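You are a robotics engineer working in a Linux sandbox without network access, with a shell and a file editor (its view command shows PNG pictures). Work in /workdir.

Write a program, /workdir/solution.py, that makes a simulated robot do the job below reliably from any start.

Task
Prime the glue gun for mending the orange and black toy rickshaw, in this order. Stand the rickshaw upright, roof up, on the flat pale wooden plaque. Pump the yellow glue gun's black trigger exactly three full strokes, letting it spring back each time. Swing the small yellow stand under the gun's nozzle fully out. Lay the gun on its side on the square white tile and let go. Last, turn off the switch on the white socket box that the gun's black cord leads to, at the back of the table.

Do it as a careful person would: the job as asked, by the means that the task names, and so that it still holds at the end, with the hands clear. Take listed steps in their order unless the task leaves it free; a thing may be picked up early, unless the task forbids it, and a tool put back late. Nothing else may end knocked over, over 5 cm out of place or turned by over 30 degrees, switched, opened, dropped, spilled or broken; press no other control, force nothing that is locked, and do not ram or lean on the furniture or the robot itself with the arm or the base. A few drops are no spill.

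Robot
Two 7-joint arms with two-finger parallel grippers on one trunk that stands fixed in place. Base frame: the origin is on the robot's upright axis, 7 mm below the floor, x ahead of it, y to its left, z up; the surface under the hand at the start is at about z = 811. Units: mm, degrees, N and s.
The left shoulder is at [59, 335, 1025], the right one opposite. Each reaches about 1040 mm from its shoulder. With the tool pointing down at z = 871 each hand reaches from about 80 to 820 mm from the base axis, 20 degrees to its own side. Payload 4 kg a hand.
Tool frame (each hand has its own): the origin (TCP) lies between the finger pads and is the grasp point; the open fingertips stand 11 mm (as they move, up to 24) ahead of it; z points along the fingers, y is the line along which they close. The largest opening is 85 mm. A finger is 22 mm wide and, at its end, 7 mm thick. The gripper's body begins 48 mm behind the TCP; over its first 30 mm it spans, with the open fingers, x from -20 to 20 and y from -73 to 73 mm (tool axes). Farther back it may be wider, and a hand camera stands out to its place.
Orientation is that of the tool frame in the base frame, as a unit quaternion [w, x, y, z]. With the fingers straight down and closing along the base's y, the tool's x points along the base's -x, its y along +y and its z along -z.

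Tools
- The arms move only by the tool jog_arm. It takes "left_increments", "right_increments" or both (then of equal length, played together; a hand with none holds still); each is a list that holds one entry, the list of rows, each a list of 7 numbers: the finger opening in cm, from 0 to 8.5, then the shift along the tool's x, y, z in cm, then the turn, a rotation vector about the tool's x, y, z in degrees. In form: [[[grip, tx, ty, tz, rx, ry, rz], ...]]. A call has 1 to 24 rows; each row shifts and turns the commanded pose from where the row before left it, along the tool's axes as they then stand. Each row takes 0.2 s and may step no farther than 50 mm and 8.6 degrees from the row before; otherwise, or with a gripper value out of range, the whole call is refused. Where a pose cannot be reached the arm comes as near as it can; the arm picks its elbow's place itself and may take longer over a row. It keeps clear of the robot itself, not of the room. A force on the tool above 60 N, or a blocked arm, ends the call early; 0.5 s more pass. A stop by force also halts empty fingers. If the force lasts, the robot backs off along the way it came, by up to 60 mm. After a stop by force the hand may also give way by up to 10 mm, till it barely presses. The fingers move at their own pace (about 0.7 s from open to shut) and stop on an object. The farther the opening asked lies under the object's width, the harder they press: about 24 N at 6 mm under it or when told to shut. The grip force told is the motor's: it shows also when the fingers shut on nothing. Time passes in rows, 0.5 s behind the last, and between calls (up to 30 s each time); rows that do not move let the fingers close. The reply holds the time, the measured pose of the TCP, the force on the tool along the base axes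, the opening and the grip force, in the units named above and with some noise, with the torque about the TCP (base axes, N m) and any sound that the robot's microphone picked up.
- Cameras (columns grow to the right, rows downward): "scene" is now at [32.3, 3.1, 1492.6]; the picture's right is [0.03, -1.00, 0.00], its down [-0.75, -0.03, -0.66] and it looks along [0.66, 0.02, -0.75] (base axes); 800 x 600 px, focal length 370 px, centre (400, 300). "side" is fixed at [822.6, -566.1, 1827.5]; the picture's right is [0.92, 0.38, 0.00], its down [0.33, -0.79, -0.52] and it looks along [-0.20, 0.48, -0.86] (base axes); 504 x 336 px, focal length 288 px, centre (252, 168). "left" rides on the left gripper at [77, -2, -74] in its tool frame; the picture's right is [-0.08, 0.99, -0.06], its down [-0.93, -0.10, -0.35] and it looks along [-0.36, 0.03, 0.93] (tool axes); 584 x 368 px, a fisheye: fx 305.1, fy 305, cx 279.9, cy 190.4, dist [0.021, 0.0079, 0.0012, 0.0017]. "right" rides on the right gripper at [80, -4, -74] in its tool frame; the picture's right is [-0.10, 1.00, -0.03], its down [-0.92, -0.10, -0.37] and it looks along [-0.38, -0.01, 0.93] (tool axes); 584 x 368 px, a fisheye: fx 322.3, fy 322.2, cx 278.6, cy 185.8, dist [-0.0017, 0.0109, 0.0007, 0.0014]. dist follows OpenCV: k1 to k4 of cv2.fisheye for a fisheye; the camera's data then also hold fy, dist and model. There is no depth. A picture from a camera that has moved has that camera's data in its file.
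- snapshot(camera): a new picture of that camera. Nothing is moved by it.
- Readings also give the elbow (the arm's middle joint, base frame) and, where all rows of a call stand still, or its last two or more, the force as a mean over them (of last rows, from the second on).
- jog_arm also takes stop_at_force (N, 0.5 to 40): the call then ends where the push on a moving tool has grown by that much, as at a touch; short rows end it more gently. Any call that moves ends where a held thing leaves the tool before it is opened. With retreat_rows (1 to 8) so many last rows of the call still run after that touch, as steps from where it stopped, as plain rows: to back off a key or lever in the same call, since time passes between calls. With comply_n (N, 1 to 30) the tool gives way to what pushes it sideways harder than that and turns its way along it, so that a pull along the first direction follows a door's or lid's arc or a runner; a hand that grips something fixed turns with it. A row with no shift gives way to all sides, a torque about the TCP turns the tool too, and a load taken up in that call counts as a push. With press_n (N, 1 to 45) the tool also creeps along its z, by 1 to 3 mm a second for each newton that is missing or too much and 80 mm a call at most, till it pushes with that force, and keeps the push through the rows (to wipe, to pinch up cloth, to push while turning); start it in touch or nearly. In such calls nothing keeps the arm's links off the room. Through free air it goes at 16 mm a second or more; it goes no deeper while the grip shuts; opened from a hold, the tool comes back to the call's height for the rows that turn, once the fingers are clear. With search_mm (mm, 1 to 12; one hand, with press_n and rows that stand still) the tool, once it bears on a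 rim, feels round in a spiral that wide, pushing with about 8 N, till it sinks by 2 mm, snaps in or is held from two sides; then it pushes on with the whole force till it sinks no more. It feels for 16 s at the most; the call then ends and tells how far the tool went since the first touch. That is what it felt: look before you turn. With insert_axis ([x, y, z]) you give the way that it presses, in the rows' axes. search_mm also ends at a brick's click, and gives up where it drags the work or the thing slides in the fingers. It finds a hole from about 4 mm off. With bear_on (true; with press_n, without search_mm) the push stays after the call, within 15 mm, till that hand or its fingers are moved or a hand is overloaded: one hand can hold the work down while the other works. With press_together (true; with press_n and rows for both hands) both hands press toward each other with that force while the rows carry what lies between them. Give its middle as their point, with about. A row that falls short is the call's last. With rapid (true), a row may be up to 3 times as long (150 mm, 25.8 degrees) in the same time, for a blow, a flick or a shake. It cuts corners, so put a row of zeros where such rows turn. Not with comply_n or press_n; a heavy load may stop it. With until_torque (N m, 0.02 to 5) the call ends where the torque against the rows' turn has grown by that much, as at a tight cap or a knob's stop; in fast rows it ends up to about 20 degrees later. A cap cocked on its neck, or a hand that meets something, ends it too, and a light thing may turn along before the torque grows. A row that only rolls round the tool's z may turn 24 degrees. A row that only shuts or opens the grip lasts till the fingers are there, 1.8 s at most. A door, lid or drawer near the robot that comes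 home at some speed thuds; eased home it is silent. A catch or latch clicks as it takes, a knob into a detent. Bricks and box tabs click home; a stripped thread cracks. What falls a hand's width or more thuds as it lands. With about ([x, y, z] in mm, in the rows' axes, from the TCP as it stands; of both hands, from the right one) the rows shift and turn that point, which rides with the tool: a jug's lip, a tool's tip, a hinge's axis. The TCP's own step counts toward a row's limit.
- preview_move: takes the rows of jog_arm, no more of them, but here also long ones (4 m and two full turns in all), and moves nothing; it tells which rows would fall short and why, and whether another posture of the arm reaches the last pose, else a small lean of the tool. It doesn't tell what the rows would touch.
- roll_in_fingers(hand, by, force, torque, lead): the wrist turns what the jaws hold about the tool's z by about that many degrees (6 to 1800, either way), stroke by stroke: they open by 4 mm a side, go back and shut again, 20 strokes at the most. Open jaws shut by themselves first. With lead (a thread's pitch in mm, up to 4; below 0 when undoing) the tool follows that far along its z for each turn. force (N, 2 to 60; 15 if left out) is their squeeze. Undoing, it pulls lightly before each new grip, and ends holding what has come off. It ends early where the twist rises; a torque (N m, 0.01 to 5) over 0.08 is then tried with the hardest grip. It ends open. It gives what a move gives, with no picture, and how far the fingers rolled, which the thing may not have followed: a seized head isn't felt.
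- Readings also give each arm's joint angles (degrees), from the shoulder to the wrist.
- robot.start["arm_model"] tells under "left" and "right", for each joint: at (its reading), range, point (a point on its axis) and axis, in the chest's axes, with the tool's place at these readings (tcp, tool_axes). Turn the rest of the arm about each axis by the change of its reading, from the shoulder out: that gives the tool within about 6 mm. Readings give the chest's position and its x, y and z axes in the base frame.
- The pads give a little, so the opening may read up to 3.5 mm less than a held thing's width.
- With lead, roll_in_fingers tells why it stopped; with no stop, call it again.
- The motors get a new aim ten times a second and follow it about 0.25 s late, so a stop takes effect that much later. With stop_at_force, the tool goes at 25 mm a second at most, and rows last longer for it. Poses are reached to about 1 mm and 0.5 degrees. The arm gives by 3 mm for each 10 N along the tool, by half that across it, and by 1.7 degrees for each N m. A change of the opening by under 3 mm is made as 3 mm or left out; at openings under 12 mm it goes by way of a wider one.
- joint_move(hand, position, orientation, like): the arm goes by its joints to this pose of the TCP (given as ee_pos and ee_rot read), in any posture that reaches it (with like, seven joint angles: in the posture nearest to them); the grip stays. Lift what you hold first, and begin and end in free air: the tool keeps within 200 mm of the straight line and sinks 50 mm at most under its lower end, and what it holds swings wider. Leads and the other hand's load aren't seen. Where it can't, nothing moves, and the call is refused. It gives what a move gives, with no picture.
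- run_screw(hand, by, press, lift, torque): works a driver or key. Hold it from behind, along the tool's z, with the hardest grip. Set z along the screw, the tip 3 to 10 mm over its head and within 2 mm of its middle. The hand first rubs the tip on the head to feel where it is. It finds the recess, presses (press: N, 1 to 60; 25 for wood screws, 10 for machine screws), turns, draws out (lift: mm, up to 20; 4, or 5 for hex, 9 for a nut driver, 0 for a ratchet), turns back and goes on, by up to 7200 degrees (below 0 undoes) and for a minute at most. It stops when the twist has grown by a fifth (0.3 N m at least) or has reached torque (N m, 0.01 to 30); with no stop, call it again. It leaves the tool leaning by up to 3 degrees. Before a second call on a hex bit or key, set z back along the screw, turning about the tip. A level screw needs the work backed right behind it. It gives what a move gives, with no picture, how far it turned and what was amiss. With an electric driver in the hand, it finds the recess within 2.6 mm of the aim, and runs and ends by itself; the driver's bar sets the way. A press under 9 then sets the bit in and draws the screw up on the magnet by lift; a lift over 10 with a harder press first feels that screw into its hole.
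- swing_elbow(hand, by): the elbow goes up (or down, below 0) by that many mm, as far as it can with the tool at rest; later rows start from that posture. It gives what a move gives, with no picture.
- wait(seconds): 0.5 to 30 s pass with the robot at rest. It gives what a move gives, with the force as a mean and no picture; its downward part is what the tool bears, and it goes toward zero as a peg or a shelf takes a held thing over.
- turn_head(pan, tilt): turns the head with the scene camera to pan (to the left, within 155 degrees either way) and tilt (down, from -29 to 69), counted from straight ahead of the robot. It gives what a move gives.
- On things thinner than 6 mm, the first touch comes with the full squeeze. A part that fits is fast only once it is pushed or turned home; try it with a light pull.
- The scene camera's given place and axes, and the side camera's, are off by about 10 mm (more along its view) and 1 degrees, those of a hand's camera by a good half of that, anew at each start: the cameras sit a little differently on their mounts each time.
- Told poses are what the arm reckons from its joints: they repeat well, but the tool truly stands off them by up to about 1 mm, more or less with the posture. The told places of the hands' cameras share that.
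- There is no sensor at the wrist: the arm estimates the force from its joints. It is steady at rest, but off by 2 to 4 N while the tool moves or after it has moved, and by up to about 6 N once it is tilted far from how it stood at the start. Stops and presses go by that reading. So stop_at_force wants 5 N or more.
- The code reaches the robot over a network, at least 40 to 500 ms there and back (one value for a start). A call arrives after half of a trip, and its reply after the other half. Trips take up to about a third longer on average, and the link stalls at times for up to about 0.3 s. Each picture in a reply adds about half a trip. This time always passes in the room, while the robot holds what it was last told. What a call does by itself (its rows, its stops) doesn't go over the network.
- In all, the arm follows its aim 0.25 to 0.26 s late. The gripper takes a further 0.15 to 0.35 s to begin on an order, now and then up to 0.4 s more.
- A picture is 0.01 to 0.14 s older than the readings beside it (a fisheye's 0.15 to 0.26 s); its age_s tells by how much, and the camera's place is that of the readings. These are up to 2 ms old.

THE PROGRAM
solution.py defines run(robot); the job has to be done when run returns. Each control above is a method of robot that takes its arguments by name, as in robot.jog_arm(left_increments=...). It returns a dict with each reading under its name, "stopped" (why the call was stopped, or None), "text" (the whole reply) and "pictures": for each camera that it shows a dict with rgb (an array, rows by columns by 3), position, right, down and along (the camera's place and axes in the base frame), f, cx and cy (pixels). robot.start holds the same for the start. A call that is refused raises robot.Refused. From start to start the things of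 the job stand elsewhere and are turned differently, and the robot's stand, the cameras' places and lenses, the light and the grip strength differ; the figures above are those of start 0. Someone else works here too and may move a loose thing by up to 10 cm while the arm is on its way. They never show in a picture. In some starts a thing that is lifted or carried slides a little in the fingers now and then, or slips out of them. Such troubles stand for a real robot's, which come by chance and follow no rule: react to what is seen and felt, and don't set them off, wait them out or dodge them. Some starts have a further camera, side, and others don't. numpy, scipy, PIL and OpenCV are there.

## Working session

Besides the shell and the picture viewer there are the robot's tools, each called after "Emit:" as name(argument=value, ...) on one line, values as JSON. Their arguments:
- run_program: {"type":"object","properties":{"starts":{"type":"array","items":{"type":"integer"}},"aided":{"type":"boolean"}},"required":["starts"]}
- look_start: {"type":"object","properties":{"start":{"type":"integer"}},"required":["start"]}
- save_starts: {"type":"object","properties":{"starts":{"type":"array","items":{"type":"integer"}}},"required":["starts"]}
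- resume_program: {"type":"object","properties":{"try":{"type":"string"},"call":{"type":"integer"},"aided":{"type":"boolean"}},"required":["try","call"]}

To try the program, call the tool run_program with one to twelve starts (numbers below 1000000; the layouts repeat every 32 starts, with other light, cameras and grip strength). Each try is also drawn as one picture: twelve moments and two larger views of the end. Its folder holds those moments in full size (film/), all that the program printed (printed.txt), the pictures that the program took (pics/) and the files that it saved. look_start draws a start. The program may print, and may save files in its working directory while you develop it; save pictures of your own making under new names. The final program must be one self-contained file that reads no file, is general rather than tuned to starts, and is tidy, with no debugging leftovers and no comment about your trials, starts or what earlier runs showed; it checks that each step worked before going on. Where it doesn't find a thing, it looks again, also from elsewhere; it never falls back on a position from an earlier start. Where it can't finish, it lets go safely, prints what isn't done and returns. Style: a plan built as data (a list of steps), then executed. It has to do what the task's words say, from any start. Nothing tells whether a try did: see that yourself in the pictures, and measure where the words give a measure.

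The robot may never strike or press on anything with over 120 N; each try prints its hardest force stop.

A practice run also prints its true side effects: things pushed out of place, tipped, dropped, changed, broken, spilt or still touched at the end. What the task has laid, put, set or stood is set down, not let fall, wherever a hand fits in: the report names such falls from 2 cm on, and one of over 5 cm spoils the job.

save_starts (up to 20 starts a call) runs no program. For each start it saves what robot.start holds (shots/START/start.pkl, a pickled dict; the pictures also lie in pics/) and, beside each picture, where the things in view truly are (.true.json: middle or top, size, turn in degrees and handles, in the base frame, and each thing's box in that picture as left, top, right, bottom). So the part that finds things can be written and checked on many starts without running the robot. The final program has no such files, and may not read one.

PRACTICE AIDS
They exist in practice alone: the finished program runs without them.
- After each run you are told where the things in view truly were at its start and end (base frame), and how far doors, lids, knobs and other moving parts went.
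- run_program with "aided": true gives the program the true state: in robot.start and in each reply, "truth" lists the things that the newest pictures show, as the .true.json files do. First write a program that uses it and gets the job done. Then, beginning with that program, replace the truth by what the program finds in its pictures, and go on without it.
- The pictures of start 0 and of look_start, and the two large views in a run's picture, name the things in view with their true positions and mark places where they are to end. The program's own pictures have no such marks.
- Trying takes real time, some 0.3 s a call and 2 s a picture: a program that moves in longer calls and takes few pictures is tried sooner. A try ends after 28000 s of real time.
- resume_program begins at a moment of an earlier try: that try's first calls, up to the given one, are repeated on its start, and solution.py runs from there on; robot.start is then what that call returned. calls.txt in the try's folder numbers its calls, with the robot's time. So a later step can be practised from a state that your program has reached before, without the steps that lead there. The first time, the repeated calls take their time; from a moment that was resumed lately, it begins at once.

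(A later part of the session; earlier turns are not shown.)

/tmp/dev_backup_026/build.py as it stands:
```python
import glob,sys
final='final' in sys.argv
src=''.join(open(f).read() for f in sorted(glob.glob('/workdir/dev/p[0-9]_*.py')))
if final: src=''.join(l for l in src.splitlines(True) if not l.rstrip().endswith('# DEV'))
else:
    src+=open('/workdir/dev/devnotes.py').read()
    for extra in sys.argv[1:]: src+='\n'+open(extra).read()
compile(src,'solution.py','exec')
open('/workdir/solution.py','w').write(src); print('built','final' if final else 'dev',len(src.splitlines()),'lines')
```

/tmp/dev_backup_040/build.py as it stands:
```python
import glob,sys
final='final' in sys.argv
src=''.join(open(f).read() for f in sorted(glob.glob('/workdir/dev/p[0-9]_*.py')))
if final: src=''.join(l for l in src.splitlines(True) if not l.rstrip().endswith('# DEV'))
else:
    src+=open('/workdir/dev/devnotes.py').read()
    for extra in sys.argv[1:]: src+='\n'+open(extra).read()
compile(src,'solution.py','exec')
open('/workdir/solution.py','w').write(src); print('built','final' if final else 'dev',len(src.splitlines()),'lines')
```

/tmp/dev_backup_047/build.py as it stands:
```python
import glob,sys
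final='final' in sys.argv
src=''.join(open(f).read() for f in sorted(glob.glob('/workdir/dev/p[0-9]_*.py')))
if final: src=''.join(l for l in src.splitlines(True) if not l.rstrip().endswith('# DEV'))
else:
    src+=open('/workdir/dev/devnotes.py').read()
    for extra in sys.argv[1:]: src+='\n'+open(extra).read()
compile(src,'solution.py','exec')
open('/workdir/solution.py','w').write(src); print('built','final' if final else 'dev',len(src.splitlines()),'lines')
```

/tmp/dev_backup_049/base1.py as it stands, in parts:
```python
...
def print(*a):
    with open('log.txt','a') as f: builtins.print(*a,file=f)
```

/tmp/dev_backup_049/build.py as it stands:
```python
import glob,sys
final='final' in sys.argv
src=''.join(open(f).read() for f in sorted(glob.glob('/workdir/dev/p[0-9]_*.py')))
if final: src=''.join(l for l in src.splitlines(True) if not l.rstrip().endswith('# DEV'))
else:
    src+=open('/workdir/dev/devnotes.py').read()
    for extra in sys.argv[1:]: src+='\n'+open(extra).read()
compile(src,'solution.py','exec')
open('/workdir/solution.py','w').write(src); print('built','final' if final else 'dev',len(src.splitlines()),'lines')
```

Emit:
run_program(starts=[2056,2058,2073,2049,2068,2079,2050,2052,2061,2075])

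```text
start 2056: the program ran to its end; ended at 364 s after 174 calls; force stops 0; side effects: none; picture: runs/049_start2056/film.png
truly, at the start (base frame, mm): toy rickshaw middle [928.0, 282.0, 775.0], turned 173.0 degrees; wooden plaque middle [696.0, 343.0, 752.0], turned -4.0 degrees; glue gun trigger middle [848.0, -1.0, 766.0], slid to -0.0 (shut 0.0, open 14.0); glue gun stand middle [907.0, -51.0, 775.0], turned to 0.0 degrees (shut 0.0, open 80.0); glue gun middle [870.0, 2.0, 767.0], turned -31.0 degrees; ceramic tile middle [527.0, 53.0, 749.0], turned 116.0 degrees; socket switch middle [806.0, -524.0, 795.0], turned to 10.0 degrees (shut -10.0, open 10.0); clay pot middle [616.0, -275.0, 779.0], turned -129.0 degrees; glue gun cord middle [651.0, -163.0, 752.0]; front axle middle [667.0, -183.0, 758.0], turned to 0.0 degrees (shut 0.0, open 360.0); toy truck middle [682.0, -155.0, 770.0], turned -117.0 degrees; rear axle middle [697.0, -124.0, 758.0], turned to 0.0 degrees (shut 0.0, open 360.0)
truly, at the end (base frame, mm): toy rickshaw middle [697.0, 343.0, 787.0], turned 177.0 degrees; wooden plaque middle [696.0, 343.0, 752.0], turned -4.0 degrees; glue gun trigger middle [527.0, 57.0, 766.0], slid to -0.0 (shut 0.0, open 14.0); glue gun stand middle [464.0, 37.0, 766.0], turned to 80.0 degrees (shut 0.0, open 80.0); glue gun middle [520.0, 37.0, 765.0], turned -148.0 degrees; ceramic tile middle [516.0, 57.0, 749.0], turned 111.0 degrees; socket switch middle [805.0, -523.0, 795.0], turned to -10.0 degrees (shut -10.0, open 10.0); gift card middle [503.0, -622.0, 806.0], its own corners [[507.0, -550.0, 805.0], [437.0, -652.0, 805.0], [498.0, -694.0, 805.0], [568.0, -592.0, 805.0]], 100% lying open
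truly, parts that move: glue gun trigger slides from 0 (shut) to 14 (open) mm: -0 at the start, -0 to 13.7 on the way, -0 at the end; glue gun stand turns from 0 (shut) to 80 (open) degrees: 0 at the start, 0 to 80 on the way, 80 at the end; socket switch turns from -10 (shut) to 10 (open) degrees: 10 at the start, -10 to 10 on the way, -10 at the end; front axle turns from 0 (shut) to 360 (open) degrees: 0 at the start, 0 to 0 on the way, 0 at the end; rear axle turns from 0 (shut) to 360 (open) degrees: 0 at the start, 0 to 0 on the way, 0 at the end; spray bottle trigger turns from 0 (shut) to 20 (open) degrees: -0 at the start, -0 to -0 on the way, -0 at the end
All steps done.

start 2058: the program ran to its end; ended at 416 s after 207 calls; force stops 0; side effects: none; picture: runs/049_start2058/film.png
truly, at the start (base frame, mm): toy rickshaw middle [959.0, 329.0, 838.0], turned -81.0 degrees; wooden plaque middle [829.0, 427.0, 813.0], turned 5.0 degrees; glue gun trigger middle [859.0, 10.0, 828.0], slid to -0.0 (shut 0.0, open 15.0); glue gun stand middle [922.0, -43.0, 838.0], turned to 0.0 degrees (shut 0.0, open 80.0); glue gun middle [882.0, 14.0, 829.0], turned -31.0 degrees; ceramic tile middle [551.0, 159.0, 810.0], turned 109.0 degrees; socket switch middle [817.0, -551.0, 859.0], turned to 10.0 degrees (shut -10.0, open 10.0); clay pot middle [611.0, -285.0, 842.0], turned -128.0 degrees; front axle middle [666.0, -186.0, 819.0], turned to 0.0 degrees (shut 0.0, open 360.0); glue gun cord middle [661.0, -190.0, 813.0]; toy truck middle [681.0, -155.0, 832.0], turned -116.0 degrees; rear axle middle [697.0, -122.0, 819.0], turned to 0.0 degrees (shut 0.0, open 360.0)
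truly, at the end (base frame, mm): toy rickshaw middle [976.0, 357.0, 838.0], turned -34.0 degrees; wooden plaque middle [829.0, 427.0, 813.0], turned 5.0 degrees; glue gun trigger middle [859.0, 10.0, 828.0], slid to -0.0 (shut 0.0, open 15.0); glue gun stand middle [922.0, -43.0, 838.0], turned to 0.0 degrees (shut 0.0, open 80.0); glue gun middle [882.0, 14.0, 829.0], turned -31.0 degrees; ceramic tile middle [551.0, 159.0, 810.0], turned 109.0 degrees; socket switch middle [817.0, -551.0, 859.0], turned to 10.0 degrees (shut -10.0, open 10.0); gift card middle [491.0, -658.0, 871.0], its own corners [[496.0, -581.0, 869.0], [421.0, -691.0, 869.0], [487.0, -736.0, 869.0], [561.0, -626.0, 869.0]], 100% lying open
truly, parts that move: glue gun trigger slides from 0 (shut) to 15 (open) mm: -0 at the start, -0 to -0 on the way, -0 at the end; glue gun stand turns from 0 (shut) to 80 (open) degrees: 0 at the start, 0 to 0 on the way, 0 at the end; socket switch turns from -10 (shut) to 10 (open) degrees: 10 at the start, 10 to 10 on the way, 10 at the end; front axle turns from 0 (shut) to 360 (open) degrees: 0 at the start, 0 to 0 on the way, 0 at the end; rear axle turns from 0 (shut) to 360 (open) degrees: 0 at the start, 0 to 0 on the way, 0 at the end
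stand the rickshaw on the plaque: the plaque was not where the hand could get to it
stand the rickshaw on the plaque: the plaque was not where the hand could get to it
stand the rickshaw on the plaque: the plaque was not where the hand could get to it
stand the rickshaw on the plaque: the plaque was not where the hand could get to it
stand the rickshaw on the plaque: the plaque was not where the hand could get to it
stand the rickshaw on the plaque: the plaque was not where the hand could get to it
Not done: stand the rickshaw on the plaque; draw the glue gun back on its saucer; pump the trigger three full strokes; swing the stand fully out; lay the glue gun on the tile; turn off the switch on the socket box

start 2073: the program ran to its end; ended at 272 s after 152 calls; force stops 0; side effects: none; picture: runs/049_start2073/film.png
truly, at the start (base frame, mm): toy rickshaw middle [508.0, 512.0, 841.0], turned 163.0 degrees; wooden plaque middle [280.0, 249.0, 815.0], turned 149.0 degrees; glue gun trigger middle [625.0, 25.0, 831.0], slid to -0.0 (shut 0.0, open 15.0); glue gun stand middle [709.0, 14.0, 841.0], turned to 0.0 degrees (shut 0.0, open 80.0); glue gun middle [644.0, 41.0, 833.0], turned 1.0 degrees; ceramic tile middle [282.0, 56.0, 813.0], turned -67.0 degrees; socket switch middle [894.0, -484.0, 863.0], turned to 10.0 degrees (shut -10.0, open 10.0); toy truck middle [561.0, -215.0, 836.0], turned -84.0 degrees; rear axle middle [557.0, -177.0, 822.0], turned to 0.0 degrees (shut 0.0, open 360.0); glue gun cord middle [545.0, -248.0, 816.0]; front axle middle [565.0, -250.0, 822.0], turned to 0.0 degrees (shut 0.0, open 360.0); clay pot middle [572.0, -365.0, 846.0], turned -96.0 degrees; toy wheel middle [736.0, 223.0, 812.0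], turned -96.0 degrees; toy wheel middle [750.0, 239.0, 812.0], turned -71.0 degrees; toy wheel middle [760.0, 219.0, 812.0], turned -46.0 degrees; red paint jar middle [725.0, 109.0, 829.0], turned -124.0 degrees
truly, at the end (base frame, mm): toy rickshaw middle [279.0, 252.0, 854.0], turned 148.0 degrees; wooden plaque middle [280.0, 249.0, 815.0], turned 149.0 degrees; glue gun trigger middle [285.0, 65.0, 832.0], slid to -0.0 (shut 0.0, open 15.0); glue gun stand middle [242.0, 7.0, 831.0], turned to 80.0 degrees (shut 0.0, open 80.0); glue gun middle [292.0, 42.0, 831.0], turned -113.0 degrees; ceramic tile middle [281.0, 57.0, 813.0], turned -67.0 degrees; socket switch middle [893.0, -484.0, 863.0], turned to -10.0 degrees (shut -10.0, open 10.0); clay pot middle [572.0, -365.0, 846.0], turned -96.0 degrees; glue gun cord middle [504.0, -221.0, 818.0]
truly, parts that move: glue gun trigger slides from 0 (shut) to 15 (open) mm: -0 at the start, -0 to 15 on the way, -0 at the end; glue gun stand turns from 0 (shut) to 80 (open) degrees: 0 at the start, 0 to 80 on the way, 80 at the end; socket switch turns from -10 (shut) to 10 (open) degrees: 10 at the start, -10 to 10 on the way, -10 at the end; rear axle turns from 0 (shut) to 360 (open) degrees: 0 at the start, 0 to 0 on the way, 0 at the end; front axle turns from 0 (shut) to 360 (open) degrees: 0 at the start, 0 to 0 on the way, 0 at the end; spray bottle trigger turns from 0 (shut) to 20 (open) degrees: -0 at the start, -0 to -0 on the way, -0 at the end
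All steps done.

start 2049: the program ran to its end; ended at 317 s after 158 calls; force stops 1, the hardest at 60 N; side effects: none; picture: runs/049_start2049/film.png
truly, at the start (base frame, mm): toy rickshaw middle [497.0, 202.0, 822.0], turned -17.0 degrees; wooden plaque middle [254.0, 268.0, 797.0], turned -2.0 degrees; glue gun trigger middle [592.0, -7.0, 812.0], slid to -0.0 (shut 0.0, open 15.0); glue gun stand middle [674.0, -15.0, 822.0], turned to 0.0 degrees (shut 0.0, open 80.0); glue gun middle [609.0, 9.0, 814.0], turned 4.0 degrees; ceramic tile middle [274.0, 74.0, 794.0], turned 96.0 degrees; socket switch middle [874.0, -495.0, 844.0], turned to 10.0 degrees (shut -10.0, open 10.0); toy truck middle [538.0, -245.0, 817.0], turned -82.0 degrees; front axle middle [543.0, -278.0, 803.0], turned to 0.0 degrees (shut 0.0, open 360.0); rear axle middle [533.0, -208.0, 803.0], turned to 0.0 degrees (shut 0.0, open 360.0); glue gun cord middle [550.0, -285.0, 797.0]; toy wheel middle [456.0, 188.0, 800.0], turned -26.0 degrees; clay pot middle [555.0, -391.0, 827.0], turned -94.0 degrees; toy wheel middle [692.0, 190.0, 794.0], turned -94.0 degrees; toy wheel middle [706.0, 206.0, 794.0], turned -69.0 degrees; red paint jar middle [686.0, 78.0, 811.0], turned -122.0 degrees
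truly, at the end (base frame, mm): toy rickshaw middle [254.0, 270.0, 835.0], turned -137.0 degrees; wooden plaque middle [254.0, 268.0, 797.0], turned -2.0 degrees; glue gun trigger middle [280.0, 81.0, 813.0], slid to -0.0 (shut 0.0, open 15.0); glue gun stand middle [245.0, 20.0, 813.0], turned to 80.0 degrees (shut 0.0, open 80.0); glue gun middle [289.0, 60.0, 812.0], turned -105.0 degrees; ceramic tile middle [274.0, 74.0, 794.0], turned 96.0 degrees; socket switch middle [873.0, -495.0, 844.0], turned to -10.0 degrees (shut -10.0, open 10.0); clay pot middle [555.0, -391.0, 827.0], turned -94.0 degrees; front axle middle [543.0, -278.0, 803.0], turned to 0.0 degrees (shut 0.0, open 360.0)
truly, parts that move: glue gun trigger slides from 0 (shut) to 15 (open) mm: -0 at the start, -0 to 14.7 on the way, -0 at the end; glue gun stand turns from 0 (shut) to 80 (open) degrees: 0 at the start, 0 to 80 on the way, 80 at the end; socket switch turns from -10 (shut) to 10 (open) degrees: 10 at the start, -10 to 10 on the way, -10 at the end; front axle turns from 0 (shut) to 360 (open) degrees: 0 at the start, 0 to 0 on the way, 0 at the end; rear axle turns from 0 (shut) to 360 (open) degrees: 0 at the start, 0 to 0 on the way, 0 at the end; spray bottle trigger turns from 0 (shut) to 20 (open) degrees: -0 at the start, -0 to -0 on the way, -0 at the end
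All steps done.

start 2068: the program ran to its end; ended at 264 s after 147 calls; force stops 0; side effects: none; picture: runs/049_start2068/film.png
truly, at the start (base frame, mm): toy rickshaw middle [499.0, 486.0, 853.0], turned 3.0 degrees; wooden plaque middle [243.0, 475.0, 827.0], turned 32.0 degrees; glue gun trigger middle [589.0, 77.0, 843.0], slid to -0.0 (shut 0.0, open 15.0); glue gun stand middle [674.0, 76.0, 853.0], turned to 0.0 degrees (shut 0.0, open 80.0); glue gun middle [605.0, 95.0, 845.0], turned 9.0 degrees; ceramic tile middle [331.0, -108.0, 825.0], turned -141.0 degrees; socket switch middle [924.0, -394.0, 875.0], turned to 10.0 degrees (shut -10.0, open 10.0); toy truck middle [557.0, -171.0, 848.0], turned -76.0 degrees; rear axle middle [548.0, -134.0, 834.0], turned to 0.0 degrees (shut 0.0, open 360.0); glue gun cord middle [542.0, -203.0, 828.0]; front axle middle [565.0, -205.0, 834.0], turned to 0.0 degrees (shut 0.0, open 360.0); toy wheel middle [464.0, 459.0, 830.0], turned -1.0 degrees; toy wheel middle [673.0, 288.0, 824.0], turned -88.0 degrees; toy wheel middle [685.0, 305.0, 824.0], turned -63.0 degrees; red paint jar middle [677.0, 173.0, 841.0], turned -116.0 degrees; clay pot middle [588.0, -319.0, 858.0], turned -88.0 degrees
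truly, at the end (base frame, mm): toy rickshaw middle [243.0, 475.0, 866.0], turned 2.0 degrees; wooden plaque middle [243.0, 475.0, 827.0], turned 32.0 degrees; glue gun trigger middle [337.0, -97.0, 842.0], slid to -0.0 (shut 0.0, open 15.0); glue gun stand middle [297.0, -158.0, 843.0], turned to 80.0 degrees (shut 0.0, open 80.0); glue gun middle [346.0, -120.0, 841.0], turned -109.0 degrees; ceramic tile middle [329.0, -108.0, 825.0], turned -142.0 degrees; socket switch middle [923.0, -394.0, 875.0], turned to -10.0 degrees (shut -10.0, open 10.0); toy wheel middle [208.0, 449.0, 843.0], turned -17.0 degrees; clay pot middle [588.0, -319.0, 858.0], turned -88.0 degrees
truly, parts that move: glue gun trigger slides from 0 (shut) to 15 (open) mm: -0 at the start, -0 to 15.1 on the way, -0 at the end; glue gun stand turns from 0 (shut) to 80 (open) degrees: 0 at the start, 0 to 80 on the way, 80 at the end; socket switch turns from -10 (shut) to 10 (open) degrees: 10 at the start, -10 to 10 on the way, -10 at the end; rear axle turns from 0 (shut) to 360 (open) degrees: 0 at the start, 0 to 0 on the way, 0 at the end; front axle turns from 0 (shut) to 360 (open) degrees: 0 at the start, 0 to 0 on the way, 0 at the end; spray bottle trigger turns from 0 (shut) to 20 (open) degrees: -0 at the start, -0 to -0 on the way, -0 at the end
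All steps done.

start 2079: the program ran to its end; ended at 306 s after 150 calls; force stops 0; side effects: none; picture: runs/049_start2079/film.png
truly, at the start (base frame, mm): toy rickshaw middle [514.0, 537.0, 754.0], turned -20.0 degrees; wooden plaque middle [329.0, 404.0, 731.0], turned -10.0 degrees; glue gun trigger middle [637.0, 90.0, 744.0], slid to -0.0 (shut 0.0, open 13.0); glue gun stand middle [711.0, 94.0, 753.0], turned to 0.0 degrees (shut 0.0, open 80.0); glue gun middle [650.0, 106.0, 746.0], turned 12.0 degrees; ceramic tile middle [352.0, 5.0, 728.0], turned -85.0 degrees; socket switch middle [955.0, -306.0, 773.0], turned to 10.0 degrees (shut -10.0, open 10.0); toy wheel middle [477.0, 527.0, 733.0], turned -28.0 degrees; toy wheel middle [699.0, 280.0, 728.0], turned -85.0 degrees; toy wheel middle [709.0, 296.0, 728.0], turned -60.0 degrees; toy truck middle [622.0, -129.0, 749.0], turned -73.0 degrees; rear axle middle [612.0, -97.0, 736.0], turned to 0.0 degrees (shut 0.0, open 360.0); glue gun cord middle [605.0, -157.0, 731.0]; toy wheel middle [721.0, 280.0, 728.0], turned -35.0 degrees; front axle middle [631.0, -159.0, 736.0], turned to 0.0 degrees (shut 0.0, open 360.0); newspaper middle [755.0, 372.0, 726.0], its own corners [[632.0, 525.0, 747.0], [628.0, 204.0, 731.0], [888.0, 209.0, 725.0], [882.0, 539.0, 729.0]], 100% lying open
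truly, at the end (base frame, mm): toy rickshaw middle [327.0, 404.0, 765.0], turned -25.0 degrees; wooden plaque middle [329.0, 404.0, 731.0], turned -10.0 degrees; glue gun trigger middle [355.0, 14.0, 745.0], slid to -0.0 (shut 0.0, open 13.0); glue gun stand middle [322.0, -41.0, 745.0], turned to 80.0 degrees (shut 0.0, open 80.0); glue gun middle [363.0, -6.0, 744.0], turned -107.0 degrees; ceramic tile middle [352.0, 6.0, 728.0], turned -85.0 degrees; socket switch middle [954.0, -306.0, 773.0], turned to -10.0 degrees (shut -10.0, open 10.0); toy wheel middle [288.0, 397.0, 744.0], turned -36.0 degrees
truly, parts that move: glue gun trigger slides from 0 (shut) to 13 (open) mm: -0 at the start, -0 to 13.3 on the way, -0 at the end; glue gun stand turns from 0 (shut) to 80 (open) degrees: 0 at the start, 0 to 80 on the way, 80 at the end; socket switch turns from -10 (shut) to 10 (open) degrees: 10 at the start, -10 to 10 on the way, -10 at the end; rear axle turns from 0 (shut) to 360 (open) degrees: 0 at the start, 0 to 0 on the way, 0 at the end; front axle turns from 0 (shut) to 360 (open) degrees: 0 at the start, 0 to 0 on the way, 0 at the end; spray bottle trigger turns from 0 (shut) to 20 (open) degrees: -0 at the start, -0 to -0 on the way, -0 at the end
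All steps done.

start 2050: the program ran to its end; ended at 345 s after 194 calls; force stops 0; side effects: none; picture: runs/049_start2050/film.png
truly, at the start (base frame, mm): toy rickshaw middle [618.0, 374.0, 755.0], turned 60.0 degrees; wooden plaque middle [448.0, 299.0, 732.0], turned -15.0 degrees; glue gun trigger middle [648.0, 112.0, 746.0], slid to -0.0 (shut 0.0, open 14.0); glue gun stand middle [723.0, 101.0, 755.0], turned to 0.0 degrees (shut 0.0, open 80.0); glue gun middle [664.0, 126.0, 747.0], turned 1.0 degrees; ceramic tile middle [388.0, 136.0, 729.0], turned 128.0 degrees; socket switch middle [884.0, -349.0, 775.0], turned to 10.0 degrees (shut -10.0, open 10.0); toy truck middle [587.0, -104.0, 750.0], turned -85.0 degrees; toy wheel middle [749.0, 289.0, 729.0], turned -97.0 degrees; toy wheel middle [762.0, 303.0, 729.0], turned -72.0 degrees; glue gun cord middle [575.0, -135.0, 732.0]; front axle middle [590.0, -135.0, 738.0], turned to 0.0 degrees (shut 0.0, open 360.0); clay pot middle [595.0, -239.0, 759.0], turned -97.0 degrees; rear axle middle [584.0, -70.0, 738.0], turned to 0.0 degrees (shut 0.0, open 360.0); toy wheel middle [771.0, 285.0, 729.0], turned -47.0 degrees; newspaper middle [824.0, 369.0, 727.0], its own corners [[733.0, 548.0, 748.0], [663.0, 228.0, 732.0], [923.0, 179.0, 726.0], [985.0, 510.0, 730.0]], 100% lying open
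truly, at the end (base frame, mm): toy rickshaw middle [448.0, 299.0, 767.0], turned -15.0 degrees; wooden plaque middle [448.0, 299.0, 732.0], turned -15.0 degrees; glue gun trigger middle [396.0, 141.0, 748.0], slid to -0.0 (shut 0.0, open 14.0); glue gun stand middle [363.0, 84.0, 747.0], turned to 80.0 degrees (shut 0.0, open 80.0); glue gun middle [404.0, 121.0, 748.0], turned -105.0 degrees; ceramic tile middle [388.0, 138.0, 729.0], turned 128.0 degrees; socket switch middle [883.0, -349.0, 775.0], turned to -10.0 degrees (shut -10.0, open 10.0); toy wheel middle [410.0, 286.0, 746.0], turned -31.0 degrees
truly, parts that move: glue gun trigger slides from 0 (shut) to 14 (open) mm: -0 at the start, -0 to 13.5 on the way, -0 at the end; glue gun stand turns from 0 (shut) to 80 (open) degrees: 0 at the start, 0 to 80 on the way, 80 at the end; socket switch turns from -10 (shut) to 10 (open) degrees: 10 at the start, -10 to 10 on the way, -10 at the end; front axle turns from 0 (shut) to 360 (open) degrees: 0 at the start, 0 to 0 on the way, 0 at the end; rear axle turns from 0 (shut) to 360 (open) degrees: 0 at the start, 0 to 0 on the way, 0 at the end; spray bottle trigger turns from 0 (shut) to 20 (open) degrees: -0 at the start, -0 to -0 on the way, -0 at the end
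swing the stand fully out: the left hand stopped on its way: stopped in row 3 (left hand): the held thing left the tool; the commanded pose is now the measured one
All steps done.

start 2052: the program ran to its end; ended at 346 s after 177 calls; force stops 0; side effects: none; picture: runs/049_start2052/film.png
truly, at the start (base frame, mm): toy rickshaw middle [558.0, 476.0, 762.0], turned 89.0 degrees; wooden plaque middle [346.0, 307.0, 739.0], turned 89.0 degrees; glue gun trigger middle [632.0, -6.0, 753.0], slid to -0.0 (shut 0.0, open 14.0); glue gun stand middle [708.0, -17.0, 762.0], turned to 0.0 degrees (shut 0.0, open 80.0); glue gun middle [649.0, 8.0, 754.0], turned 1.0 degrees; ceramic tile middle [326.0, -189.0, 736.0], turned -173.0 degrees; socket switch middle [874.0, -469.0, 782.0], turned to 10.0 degrees (shut -10.0, open 10.0); toy truck middle [573.0, -224.0, 757.0], turned -84.0 degrees; rear axle middle [570.0, -189.0, 744.0], turned to 0.0 degrees (shut 0.0, open 360.0); front axle middle [576.0, -255.0, 744.0], turned to 0.0 degrees (shut 0.0, open 360.0); glue gun cord middle [554.0, -249.0, 739.0]; clay pot middle [582.0, -360.0, 766.0], turned -96.0 degrees; toy wheel middle [734.0, 173.0, 736.0], turned -96.0 degrees; toy wheel middle [747.0, 188.0, 736.0], turned -71.0 degrees; toy wheel middle [756.0, 170.0, 736.0], turned -46.0 degrees; red paint jar middle [723.0, 70.0, 751.0], turned -124.0 degrees
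truly, at the end (base frame, mm): toy rickshaw middle [344.0, 307.0, 774.0], turned -92.0 degrees; wooden plaque middle [346.0, 307.0, 739.0], turned 89.0 degrees; glue gun trigger middle [331.0, -181.0, 753.0], slid to -0.0 (shut 0.0, open 14.0); glue gun stand middle [285.0, -229.0, 753.0], turned to 80.0 degrees (shut 0.0, open 80.0); glue gun middle [335.0, -203.0, 752.0], turned -119.0 degrees; ceramic tile middle [326.0, -188.0, 736.0], turned -173.0 degrees; socket switch middle [873.0, -469.0, 782.0], turned to -10.0 degrees (shut -10.0, open 10.0)
truly, parts that move: glue gun trigger slides from 0 (shut) to 14 (open) mm: -0 at the start, -0 to 13.6 on the way, -0 at the end; glue gun stand turns from 0 (shut) to 80 (open) degrees: 0 at the start, 0 to 80 on the way, 80 at the end; socket switch turns from -10 (shut) to 10 (open) degrees: 10 at the start, -10 to 10 on the way, -10 at the end; rear axle turns from 0 (shut) to 360 (open) degrees: 0 at the start, 0 to 0 on the way, 0 at the end; front axle turns from 0 (shut) to 360 (open) degrees: 0 at the start, 0 to 0 on the way, 0 at the end; spray bottle trigger turns from 0 (shut) to 20 (open) degrees: -0 at the start, -0 to -0 on the way, -0 at the end
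All steps done.

start 2061: the program ran to its end; ended at 311 s after 153 calls; force stops 0; side effects: none; picture: runs/049_start2061/film.png
truly, at the start (base frame, mm): toy rickshaw middle [533.0, 347.0, 852.0], turned -160.0 degrees; wooden plaque middle [289.0, 631.0, 826.0], turned -96.0 degrees; glue gun trigger middle [611.0, 110.0, 841.0], slid to -0.0 (shut 0.0, open 15.0); glue gun stand middle [695.0, 111.0, 851.0], turned to 0.0 degrees (shut 0.0, open 80.0); glue gun middle [627.0, 128.0, 843.0], turned 10.0 degrees; ceramic tile middle [270.0, -111.0, 823.0], turned -14.0 degrees; socket switch middle [953.0, -352.0, 873.0], turned to 10.0 degrees (shut -10.0, open 10.0); toy truck middle [584.0, -137.0, 846.0], turned -75.0 degrees; rear axle middle [574.0, -100.0, 832.0], turned to 0.0 degrees (shut 0.0, open 360.0); front axle middle [593.0, -170.0, 832.0], turned to 0.0 degrees (shut 0.0, open 360.0); glue gun cord middle [608.0, -181.0, 826.0]; clay pot middle [617.0, -283.0, 856.0], turned -87.0 degrees
truly, at the end (base frame, mm): toy rickshaw middle [289.0, 628.0, 864.0], turned -97.0 degrees; wooden plaque middle [289.0, 631.0, 826.0], turned -96.0 degrees; glue gun trigger middle [275.0, -102.0, 842.0], slid to -0.0 (shut 0.0, open 15.0); glue gun stand middle [235.0, -163.0, 842.0], turned to 80.0 degrees (shut 0.0, open 80.0); glue gun middle [283.0, -125.0, 841.0], turned -109.0 degrees; ceramic tile middle [270.0, -111.0, 823.0], turned -15.0 degrees; socket switch middle [952.0, -352.0, 873.0], turned to -10.0 degrees (shut -10.0, open 10.0)
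truly, parts that move: glue gun trigger slides from 0 (shut) to 15 (open) mm: -0 at the start, -0 to 15 on the way, -0 at the end; glue gun stand turns from 0 (shut) to 80 (open) degrees: 0 at the start, 0 to 80 on the way, 80 at the end; socket switch turns from -10 (shut) to 10 (open) degrees: 10 at the start, -10 to 10 on the way, -10 at the end; rear axle turns from 0 (shut) to 360 (open) degrees: 0 at the start, 0 to 0 on the way, 0 at the end; front axle turns from 0 (shut) to 360 (open) degrees: 0 at the start, 0 to 0 on the way, 0 at the end; spray bottle trigger turns from 0 (shut) to 20 (open) degrees: -0 at the start, -0 to -0 on the way, -0 at the end
All steps done.

start 2075: the program ran to its end; ended at 321 s after 158 calls; force stops 1, the hardest at 60 N; side effects: none; picture: runs/049_start2075/film.png
truly, at the start (base frame, mm): toy rickshaw middle [443.0, 374.0, 815.0], turned 41.0 degrees; wooden plaque middle [222.0, 274.0, 790.0], turned 174.0 degrees; glue gun trigger middle [573.0, 125.0, 805.0], slid to -0.0 (shut 0.0, open 14.0); glue gun stand middle [654.0, 124.0, 815.0], turned to 0.0 degrees (shut 0.0, open 80.0); glue gun middle [589.0, 142.0, 807.0], turned 9.0 degrees; ceramic tile middle [295.0, -108.0, 787.0], turned -114.0 degrees; socket switch middle [890.0, -326.0, 836.0], turned to 10.0 degrees (shut -10.0, open 10.0); toy truck middle [541.0, -111.0, 810.0], turned -77.0 degrees; front axle middle [549.0, -144.0, 796.0], turned to 0.0 degrees (shut 0.0, open 360.0); glue gun cord middle [546.0, -150.0, 791.0]; rear axle middle [533.0, -76.0, 796.0], turned to 0.0 degrees (shut 0.0, open 360.0); clay pot middle [570.0, -253.0, 819.0], turned -89.0 degrees; toy wheel middle [433.0, 333.0, 793.0], turned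 31.0 degrees; red paint jar middle [658.0, 216.0, 803.0], turned -117.0 degrees; yellow paint jar middle [650.0, 184.0, 803.0], turned -149.0 degrees; toy wheel middle [654.0, 326.0, 787.0], turned -89.0 degrees
truly, at the end (base frame, mm): toy rickshaw middle [221.0, 279.0, 827.0], turned -158.0 degrees; wooden plaque middle [222.0, 274.0, 790.0], turned 174.0 degrees; glue gun trigger middle [306.0, -96.0, 805.0], slid to -0.0 (shut 0.0, open 14.0); glue gun stand middle [270.0, -155.0, 805.0], turned to 80.0 degrees (shut 0.0, open 80.0); glue gun middle [314.0, -117.0, 803.0], turned -107.0 degrees; ceramic tile middle [295.0, -107.0, 787.0], turned -114.0 degrees; socket switch middle [889.0, -326.0, 836.0], turned to -10.0 degrees (shut -10.0, open 10.0)
truly, parts that move: glue gun trigger slides from 0 (shut) to 14 (open) mm: -0 at the start, -0 to 14.4 on the way, -0 at the end; glue gun stand turns from 0 (shut) to 80 (open) degrees: 0 at the start, 0 to 80 on the way, 80 at the end; socket switch turns from -10 (shut) to 10 (open) degrees: 10 at the start, -10 to 10 on the way, -10 at the end; front axle turns from 0 (shut) to 360 (open) degrees: 0 at the start, 0 to 0 on the way, 0 at the end; rear axle turns from 0 (shut) to 360 (open) degrees: 0 at the start, 0 to 0 on the way, 0 at the end; spray bottle trigger turns from 0 (shut) to 20 (open) degrees: -0 at the start, -0 to -0 on the way, -0 at the end
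All steps done.
```

View /workdir/runs/049_start2058/film.png

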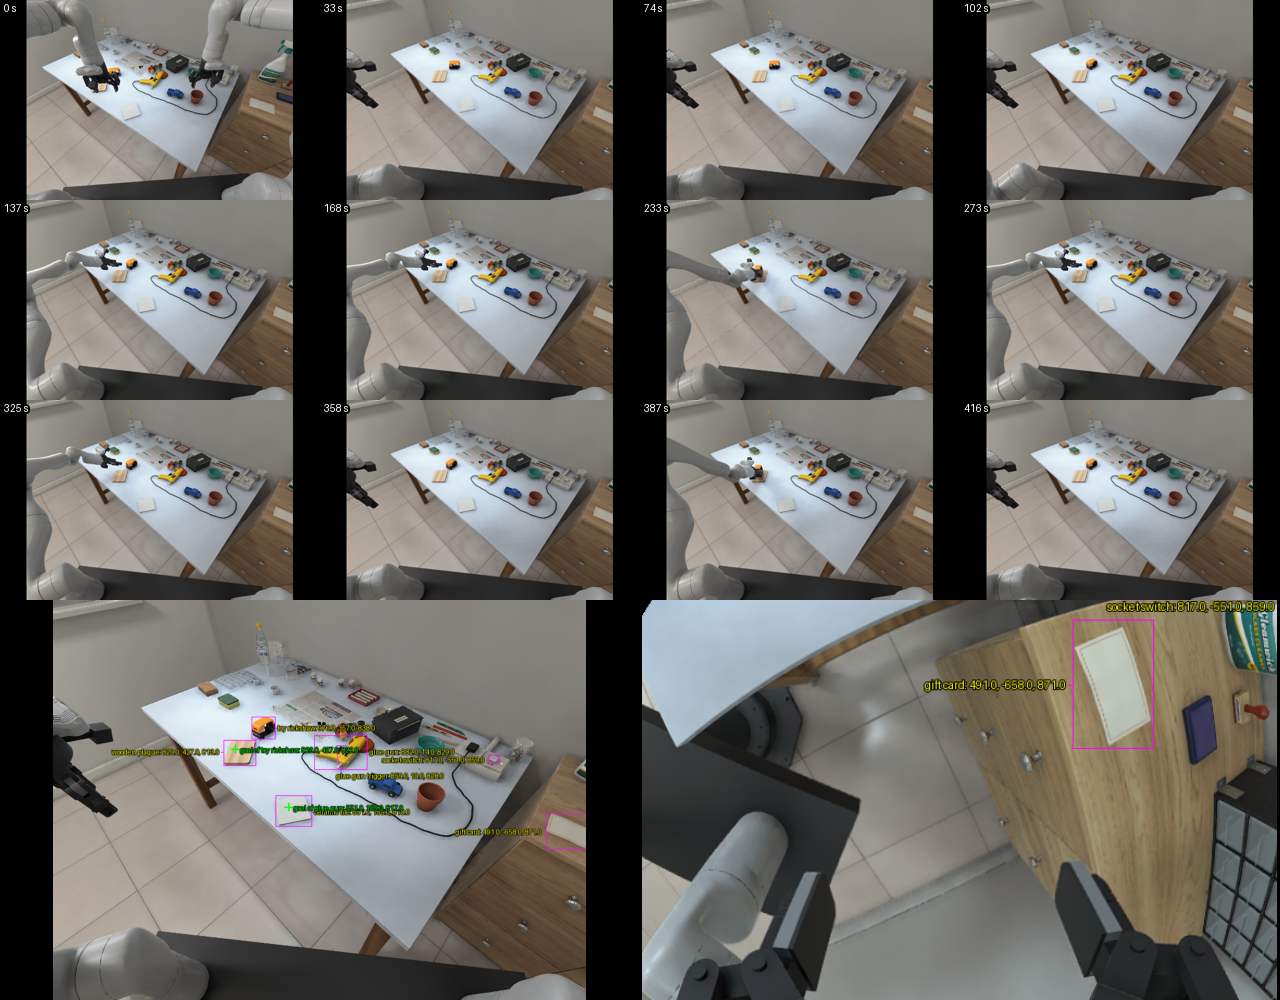

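```bash
cd /workdir/runs/049_start2058; ls; ls pics | head -60; cut -c1-150 calls.txt | sed -n 20,85p; cat /workdir/dev/devlib.py; cat /workdir/dev/devnotes.py
```

```text
calls.txt
film
film.png
pics
printed.txt
solution.py
000_left.json
000_left.png
000_right.json
000_right.png
000_scene.json
000_scene.png
000_side.json
000_side.png
006_scene.json
006_scene.png
010_left.json
010_left.png
012_left.json
012_left.png
015_left.json
015_left.png
020_right.json
020_right.png
023_right.json
023_right.png
025_right.json
025_right.png
030_scene.json
030_scene.png
033_left.json
033_left.png
035_scene.json
035_scene.png
037_left.json
037_left.png
040_scene.json
040_scene.png
043_left.json
043_left.png
046_left.json
046_left.png
055_scene.json
055_scene.png
057_left.json
057_left.png
060_left.json
060_left.png
061_scene.json
061_scene.png
063_left.json
063_left.png
069_left.json
069_left.png
070_scene.json
070_scene.png
077_left.json
077_left.png
078_scene.json
078_scene.png
082_scene.json
082_scene.png
084_left.json
084_left.png
087_scene.json
087_scene.png
20 49.4 s jog_arm
21 50.4 s jog_arm
22 53.0 s joint_move
23 56.5 s snapshot
24 62.1 s jog_arm
25 62.2 s snapshot
26 65.7 s jog_arm
27 65.8 s snapshot
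28 70.2 s jog_arm
29 70.4 s snapshot
30 74.1 s jog_arm
31 74.2 s snapshot
32 79.4 s jog_arm
33 79.6 s snapshot
34 84.6 s jog_arm
35 84.8 s snapshot
36 87.3 s jog_arm
37 89.3 s jog_arm
38 94.6 s jog_arm
39 96.7 s jog_arm
40 101.1 s jog_arm
41 102.1 s jog_arm
42 102.2 s snapshot
43 107.5 s jog_arm
44 107.7 s snapshot
45 111.5 s jog_arm
46 111.6 s snapshot
47 111.8 s snapshot
48 113.7 s jog_arm
49 113.8 s snapshot
50 117.2 s jog_arm
51 119.2 s jog_arm
52 120.5 s jog_arm
53 124.3 s jog_arm
54 124.4 s snapshot
55 124.6 s snapshot
56 128.8 s jog_arm
57 131.0 s jog_arm
58 133.5 s jog_arm
59 134.9 s jog_arm
60 136.9 s jog_arm
61 137.1 s snapshot
62 137.2 s snapshot
63 141.8 s jog_arm
64 148.5 s joint_move
65 148.6 s snapshot
66 153.4 s jog_arm
67 153.5 s snapshot
68 157.8 s jog_arm
69 157.9 s snapshot
70 163.6 s jog_arm
71 163.8 s snapshot
72 167.6 s jog_arm
73 167.7 s snapshot
74 167.9 s snapshot
75 169.8 s jog_arm
76 169.9 s snapshot
77 173.4 s jog_arm
78 175.3 s jog_arm
79 176.5 s jog_arm
80 180.3 s jog_arm
81 180.5 s snapshot
82 180.7 s snapshot
83 184.8 s jog_arm
84 187.0 s jog_arm
85 189.4 s jog_arm
import sys,glob,pickle,time,os
sys.path.insert(0,'/workdir/dev')
import numpy as np, cv2
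np.set_printoptions(precision=1,suppress=True,linewidth=170)
from mont import mont
from cam import grid
VERB=[False]
def note(*a):
    if VERB[0]: print('   ',*a)
for f in sorted(glob.glob('/workdir/dev/p[0-9]_*.py')): exec(compile(open(f).read(),f,'exec'))
def survey(d,cal=True):
    D=pickle.load(open(d+'/shots.pkl','rb'))
    M={c:np.zeros(6) for c in('left','right','scene','side')}
    tz=None
    if cal: M,tz=pickle.load(open(d+'/cal.pkl','rb'))
    V=[]
    for s in D['shots']:
        v=View(s['cam'],s,M[s['cam']]); v.tag=s['tag']; v.hand=s['hand']; v.width=s['width']; V.append(v)
    return V,D['truth'],M,tz
def true_gun(T):
    g=T['glue gun']; ex=unit(-np.array(T['glue gun trigger']['axis'])); ez=np.array(T['glue gun stand']['axis']); ez=unit(ez-ex*(ex@ez))
    return Pose(np.array(g['centre']),np.c_[ex,np.cross(ez,ex),ez],g['size'][0]/223)
def rectv(v,P,xr,yr,res,z=0,g=True,step=10):
    xs=np.arange(xr[0],xr[1],1/res); ys=np.arange(yr[1],yr[0],-1/res); X,Y=np.meshgrid(xs,ys)
    im,seen=v.sample(v.rgb,P.at(np.stack([X,Y,X*0+z],-1))); im=im[...,::-1].copy(); im[~seen]//=2
    return grid(im,xr,yr,res,step) if g else im
def tipz_(w): return 11+np.sqrt(57.15**2-(w/2-4.9)**2)-43.04
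def gripper_(w):
    t=tipz_(w); h=w/2; out=[]
    for s in(1,-1):
        out.append(np.r_[box((-13,13),(h-2,h+9),[t+1]),box((-15,15),(h-2,h+24),[t-45])]*[1,s,1])
        out.append(np.r_[box((-20,20),(h-4,h+32),[t-40]),box((-22,22),(0,max(45,h+34)),[-70])]*[1,s,1])
    return out
def mask(v):
    if v.hand is None: return
    H=Pose(*v.hand); m=np.zeros(v.hidden.shape,np.uint8)
    for part in gripper_(v.width): cv2.fillConvexPoly(m,cv2.convexHull(v.project(H.at(part)).astype(np.int32)),1)
    v.hidden=m>0
NAMES={'glue gun':'glue gun','rickshaw':'toy rickshaw','plaque':'wooden plaque','tile':'ceramic tile'}

import json
from PIL import Image
def run_views(d):
    d='/workdir/runs/'+d; recs=[]
    with open(d+'/views.pkl','rb') as f:
        while True:
            try: recs.append(pickle.load(f))
            except EOFError: break
    files=[p for p in sorted(glob.glob(d+'/pics/*.png'),key=lambda p:int(os.path.basename(p).split('_')[0])) if not os.path.basename(p).startswith('000_')]
    assert len(files)==len(recs),(len(files),len(recs))
    V=[]
    for p,r in zip(files,recs):
        j=json.load(open(p[:-4]+'.json')); j['rgb']=np.array(Image.open(p).convert('RGB'))
        v=View(r['camera'],j,r['mount']); v.t=r['t']; v.truth=r['truth']; v.file=p
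        v.hidden=np.unpackbits(r['hidden'])[:v.hidden.size].reshape(v.hidden.shape)>0; V.append(v)
    for v in V: v.mount=[w.mount for w in V if w.camera==v.camera][-1]
    return V
def run_table(d):
    import re
    l=[x for x in open('/workdir/runs/'+d+'/log.txt') if 'SURVEY' in x][-1]
    m=re.search(r'level ([\d.]+) k ([\d.]+) \[\s*([-\d.]+)\s+([-\d.]+)',l); z,k,x,y=map(float,m.groups())
    return Pose(np.array([x,y+100,z]),np.eye(3),k)
def shot(s):
    """Start view of a saved start, the truth, and the table zone."""
    from tr import truth
    st=pickle.load(open(f'/workdir/shots/{s}/start.pkl','rb')); T=truth(s)
    class R: start=st
    body=Body(R); v=View('scene',st['pictures']['scene'],np.zeros(6))
    for arm in body.arms: v.hide([arm.pose.at(part) for part in finger_parts(arm.width)]+arm.bulk())
    g=T['glue gun']; k=g['size'][0]/223
    t=T.get('ceramic tile'); z=t['centre'][2]-3.5*k
    return v,T,Pose(np.array([g['centre'][0],g['centre'][1]+100,z]),np.eye(3),k)


import pickle as _pickle
np.set_printoptions(precision=1, suppress=True, linewidth=200)
_D = {"t": 0, "truth": {}, "n": 0}
_NAMES = {"glue gun": "glue gun", "rickshaw": "toy rickshaw", "plaque": "wooden plaque", "tile": "ceramic tile"}
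def note(*a):
    with open("log.txt", "a") as f:
        print(f"{_D['t']:6.1f}", *[round(float(x), 2) if isinstance(x, (float, np.floating)) else x for x in a], file=f)
def note_reply(r):
    _D["t"] = r.get("time", _D["t"]) or _D["t"]
    for t in r.get("truth") or []:
        old = _D["truth"].get(t["name"])
        if old and t["name"] in _NAMES.values() and length(np.array(old["centre"]) - t["centre"]) > 4:
            note("      TRUE", t["name"], t["centre"], t.get("yaw"), t.get("tilt"))
        if old and "now" in t and abs(old["now"] - t["now"]) > 0.5: note("      TRUE", t["name"], t["now"])
        _D["truth"][t["name"]] = t
    for l in (r.get("text") or "").split("\n"):
        if l.startswith("heard"): note("     ", l)
def note_move(arm, goal, stopped):
    p = arm.pose; h, l = heading_and_lean(p.R)
    note("  mv", arm.side[0], p.p.round(), "h", round(h), "l", round(length(l)), "err", round(length(p.p - goal.p), 1), round(length(rotvec(p.R.T @ goal.R)), 1),
         "F", arm.reading("ft_force"), "w", arm.width, float(arm.reading("grip_force")), "q", [round(x) for x in arm.reading("joint angles")], stopped or "")
def note_view(body, view):
    view.n = _D["n"]; _D["n"] += 1
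    with open("views.pkl", "ab") as f:
        _pickle.dump(dict(camera=view.camera, mount=view.mount.copy(), hidden=np.packbits(view.hidden), t=_D["t"], truth={k: v for k, v in _D["truth"].items() if "gun" in k or "socket" in k or k in _NAMES.values()}), f)
    note("  view", view.n, view.camera)
def off_truth(shape, pose):
    T = _D["truth"]
    out = f"{pose.p} yaw {pose.yaw:.1f} tilt {between(pose.R[:, 2], UP):.1f}"
    try:
        if shape is SOCKET:
            t = T["socket switch"]; return out + f" ERR {pose.p - t['pivot'] + 2 * UP} {wrap(pose.yaw - azimuth(t['axis']) + 90):.1f}"
        t = T[_NAMES[shape.name]]
        out += f" ERR {pose.p - t['centre']} {wrap(pose.yaw - t['yaw'], shape.period):.1f}"
        if shape is GUN: out += f" {between(pose.R[:, 2], T['glue gun stand']['axis']):.1f} k {pose.k * 223 / t['size'][0]:.3f}"
    except KeyError:
        pass
    return out
```

```bash
cd /workdir/runs/049_start2058; python3 - <<'E'
import cv2,numpy as np
a=cv2.imread('pics/069_left.png'); b=cv2.imread('pics/070_scene.png')
print(a.shape,b.shape)
b=cv2.resize(b[130:314,150:442],None,fx=2,fy=2,interpolation=cv2.INTER_CUBIC)
cv2.imwrite('/tmp/v2058.png',np.hstack([a,b]))
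E
```

```text
(368, 584, 3) (600, 800, 3)
```

View /tmp/v2058.png

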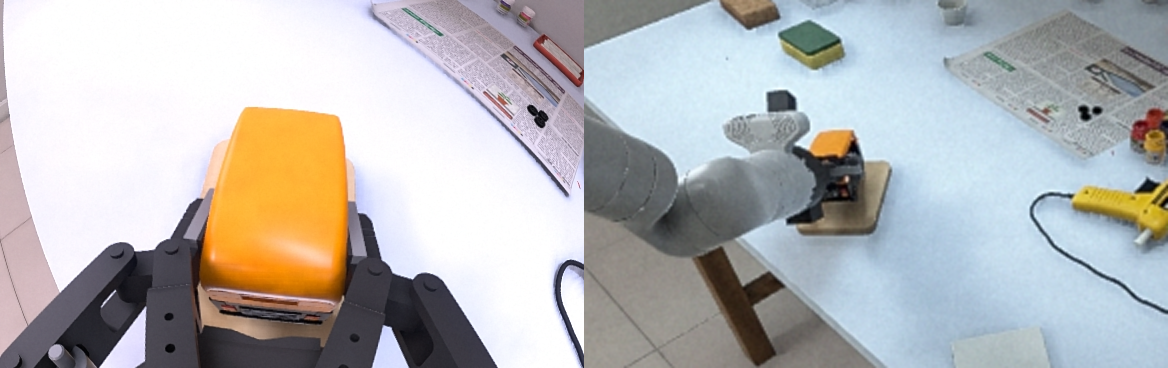

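```bash
cd /workdir; cp solution.py /tmp/solution_049.py; cat dev/hook_two.py; cat > dev/hook_two1.py <<'E'
PLAN = PLAN[:2]
PLAN[1].tries = 2
E
python3 dev/build.py dev/hook_two1.py
```

```text
del PLAN[2:]
built dev 1549 lines
```

Emit:
run_program(starts=[2058], aided=true)

```text
start 2058: the program ran to its end; ended at 188 s after 88 calls; force stops 0; side effects: none; picture: runs/050_start2058/film.png
truly, at the start (base frame, mm): toy rickshaw middle [959.0, 329.0, 838.0], turned -81.0 degrees; wooden plaque middle [829.0, 427.0, 813.0], turned 5.0 degrees; glue gun trigger middle [859.0, 10.0, 828.0], slid to -0.0 (shut 0.0, open 15.0); glue gun stand middle [922.0, -43.0, 838.0], turned to 0.0 degrees (shut 0.0, open 80.0); glue gun middle [882.0, 14.0, 829.0], turned -31.0 degrees; ceramic tile middle [551.0, 159.0, 810.0], turned 109.0 degrees; socket switch middle [817.0, -551.0, 859.0], turned to 10.0 degrees (shut -10.0, open 10.0); clay pot middle [611.0, -285.0, 842.0], turned -128.0 degrees; front axle middle [666.0, -186.0, 819.0], turned to 0.0 degrees (shut 0.0, open 360.0); glue gun cord middle [661.0, -190.0, 813.0]; toy truck middle [681.0, -155.0, 832.0], turned -116.0 degrees; rear axle middle [697.0, -122.0, 819.0], turned to 0.0 degrees (shut 0.0, open 360.0)
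truly, at the end (base frame, mm): toy rickshaw middle [833.0, 432.0, 850.0], turned 2.0 degrees; wooden plaque middle [829.0, 427.0, 813.0], turned 5.0 degrees; glue gun trigger middle [859.0, 10.0, 828.0], slid to -0.0 (shut 0.0, open 15.0); glue gun stand middle [922.0, -43.0, 838.0], turned to 0.0 degrees (shut 0.0, open 80.0); glue gun middle [882.0, 14.0, 829.0], turned -31.0 degrees; ceramic tile middle [551.0, 159.0, 810.0], turned 109.0 degrees; socket switch middle [817.0, -551.0, 859.0], turned to 10.0 degrees (shut -10.0, open 10.0); gift card middle [491.0, -658.0, 871.0], its own corners [[496.0, -581.0, 869.0], [421.0, -691.0, 869.0], [487.0, -736.0, 869.0], [561.0, -626.0, 869.0]], 100% lying open
truly, parts that move: glue gun trigger slides from 0 (shut) to 15 (open) mm: -0 at the start, -0 to -0 on the way, -0 at the end; glue gun stand turns from 0 (shut) to 80 (open) degrees: 0 at the start, 0 to 0 on the way, 0 at the end; socket switch turns from -10 (shut) to 10 (open) degrees: 10 at the start, 10 to 10 on the way, 10 at the end; front axle turns from 0 (shut) to 360 (open) degrees: 0 at the start, 0 to 0 on the way, 0 at the end; rear axle turns from 0 (shut) to 360 (open) degrees: 0 at the start, 0 to 0 on the way, 0 at the end
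stand the rickshaw on the plaque: the plaque was not where the hand could get to it
All steps done.
```

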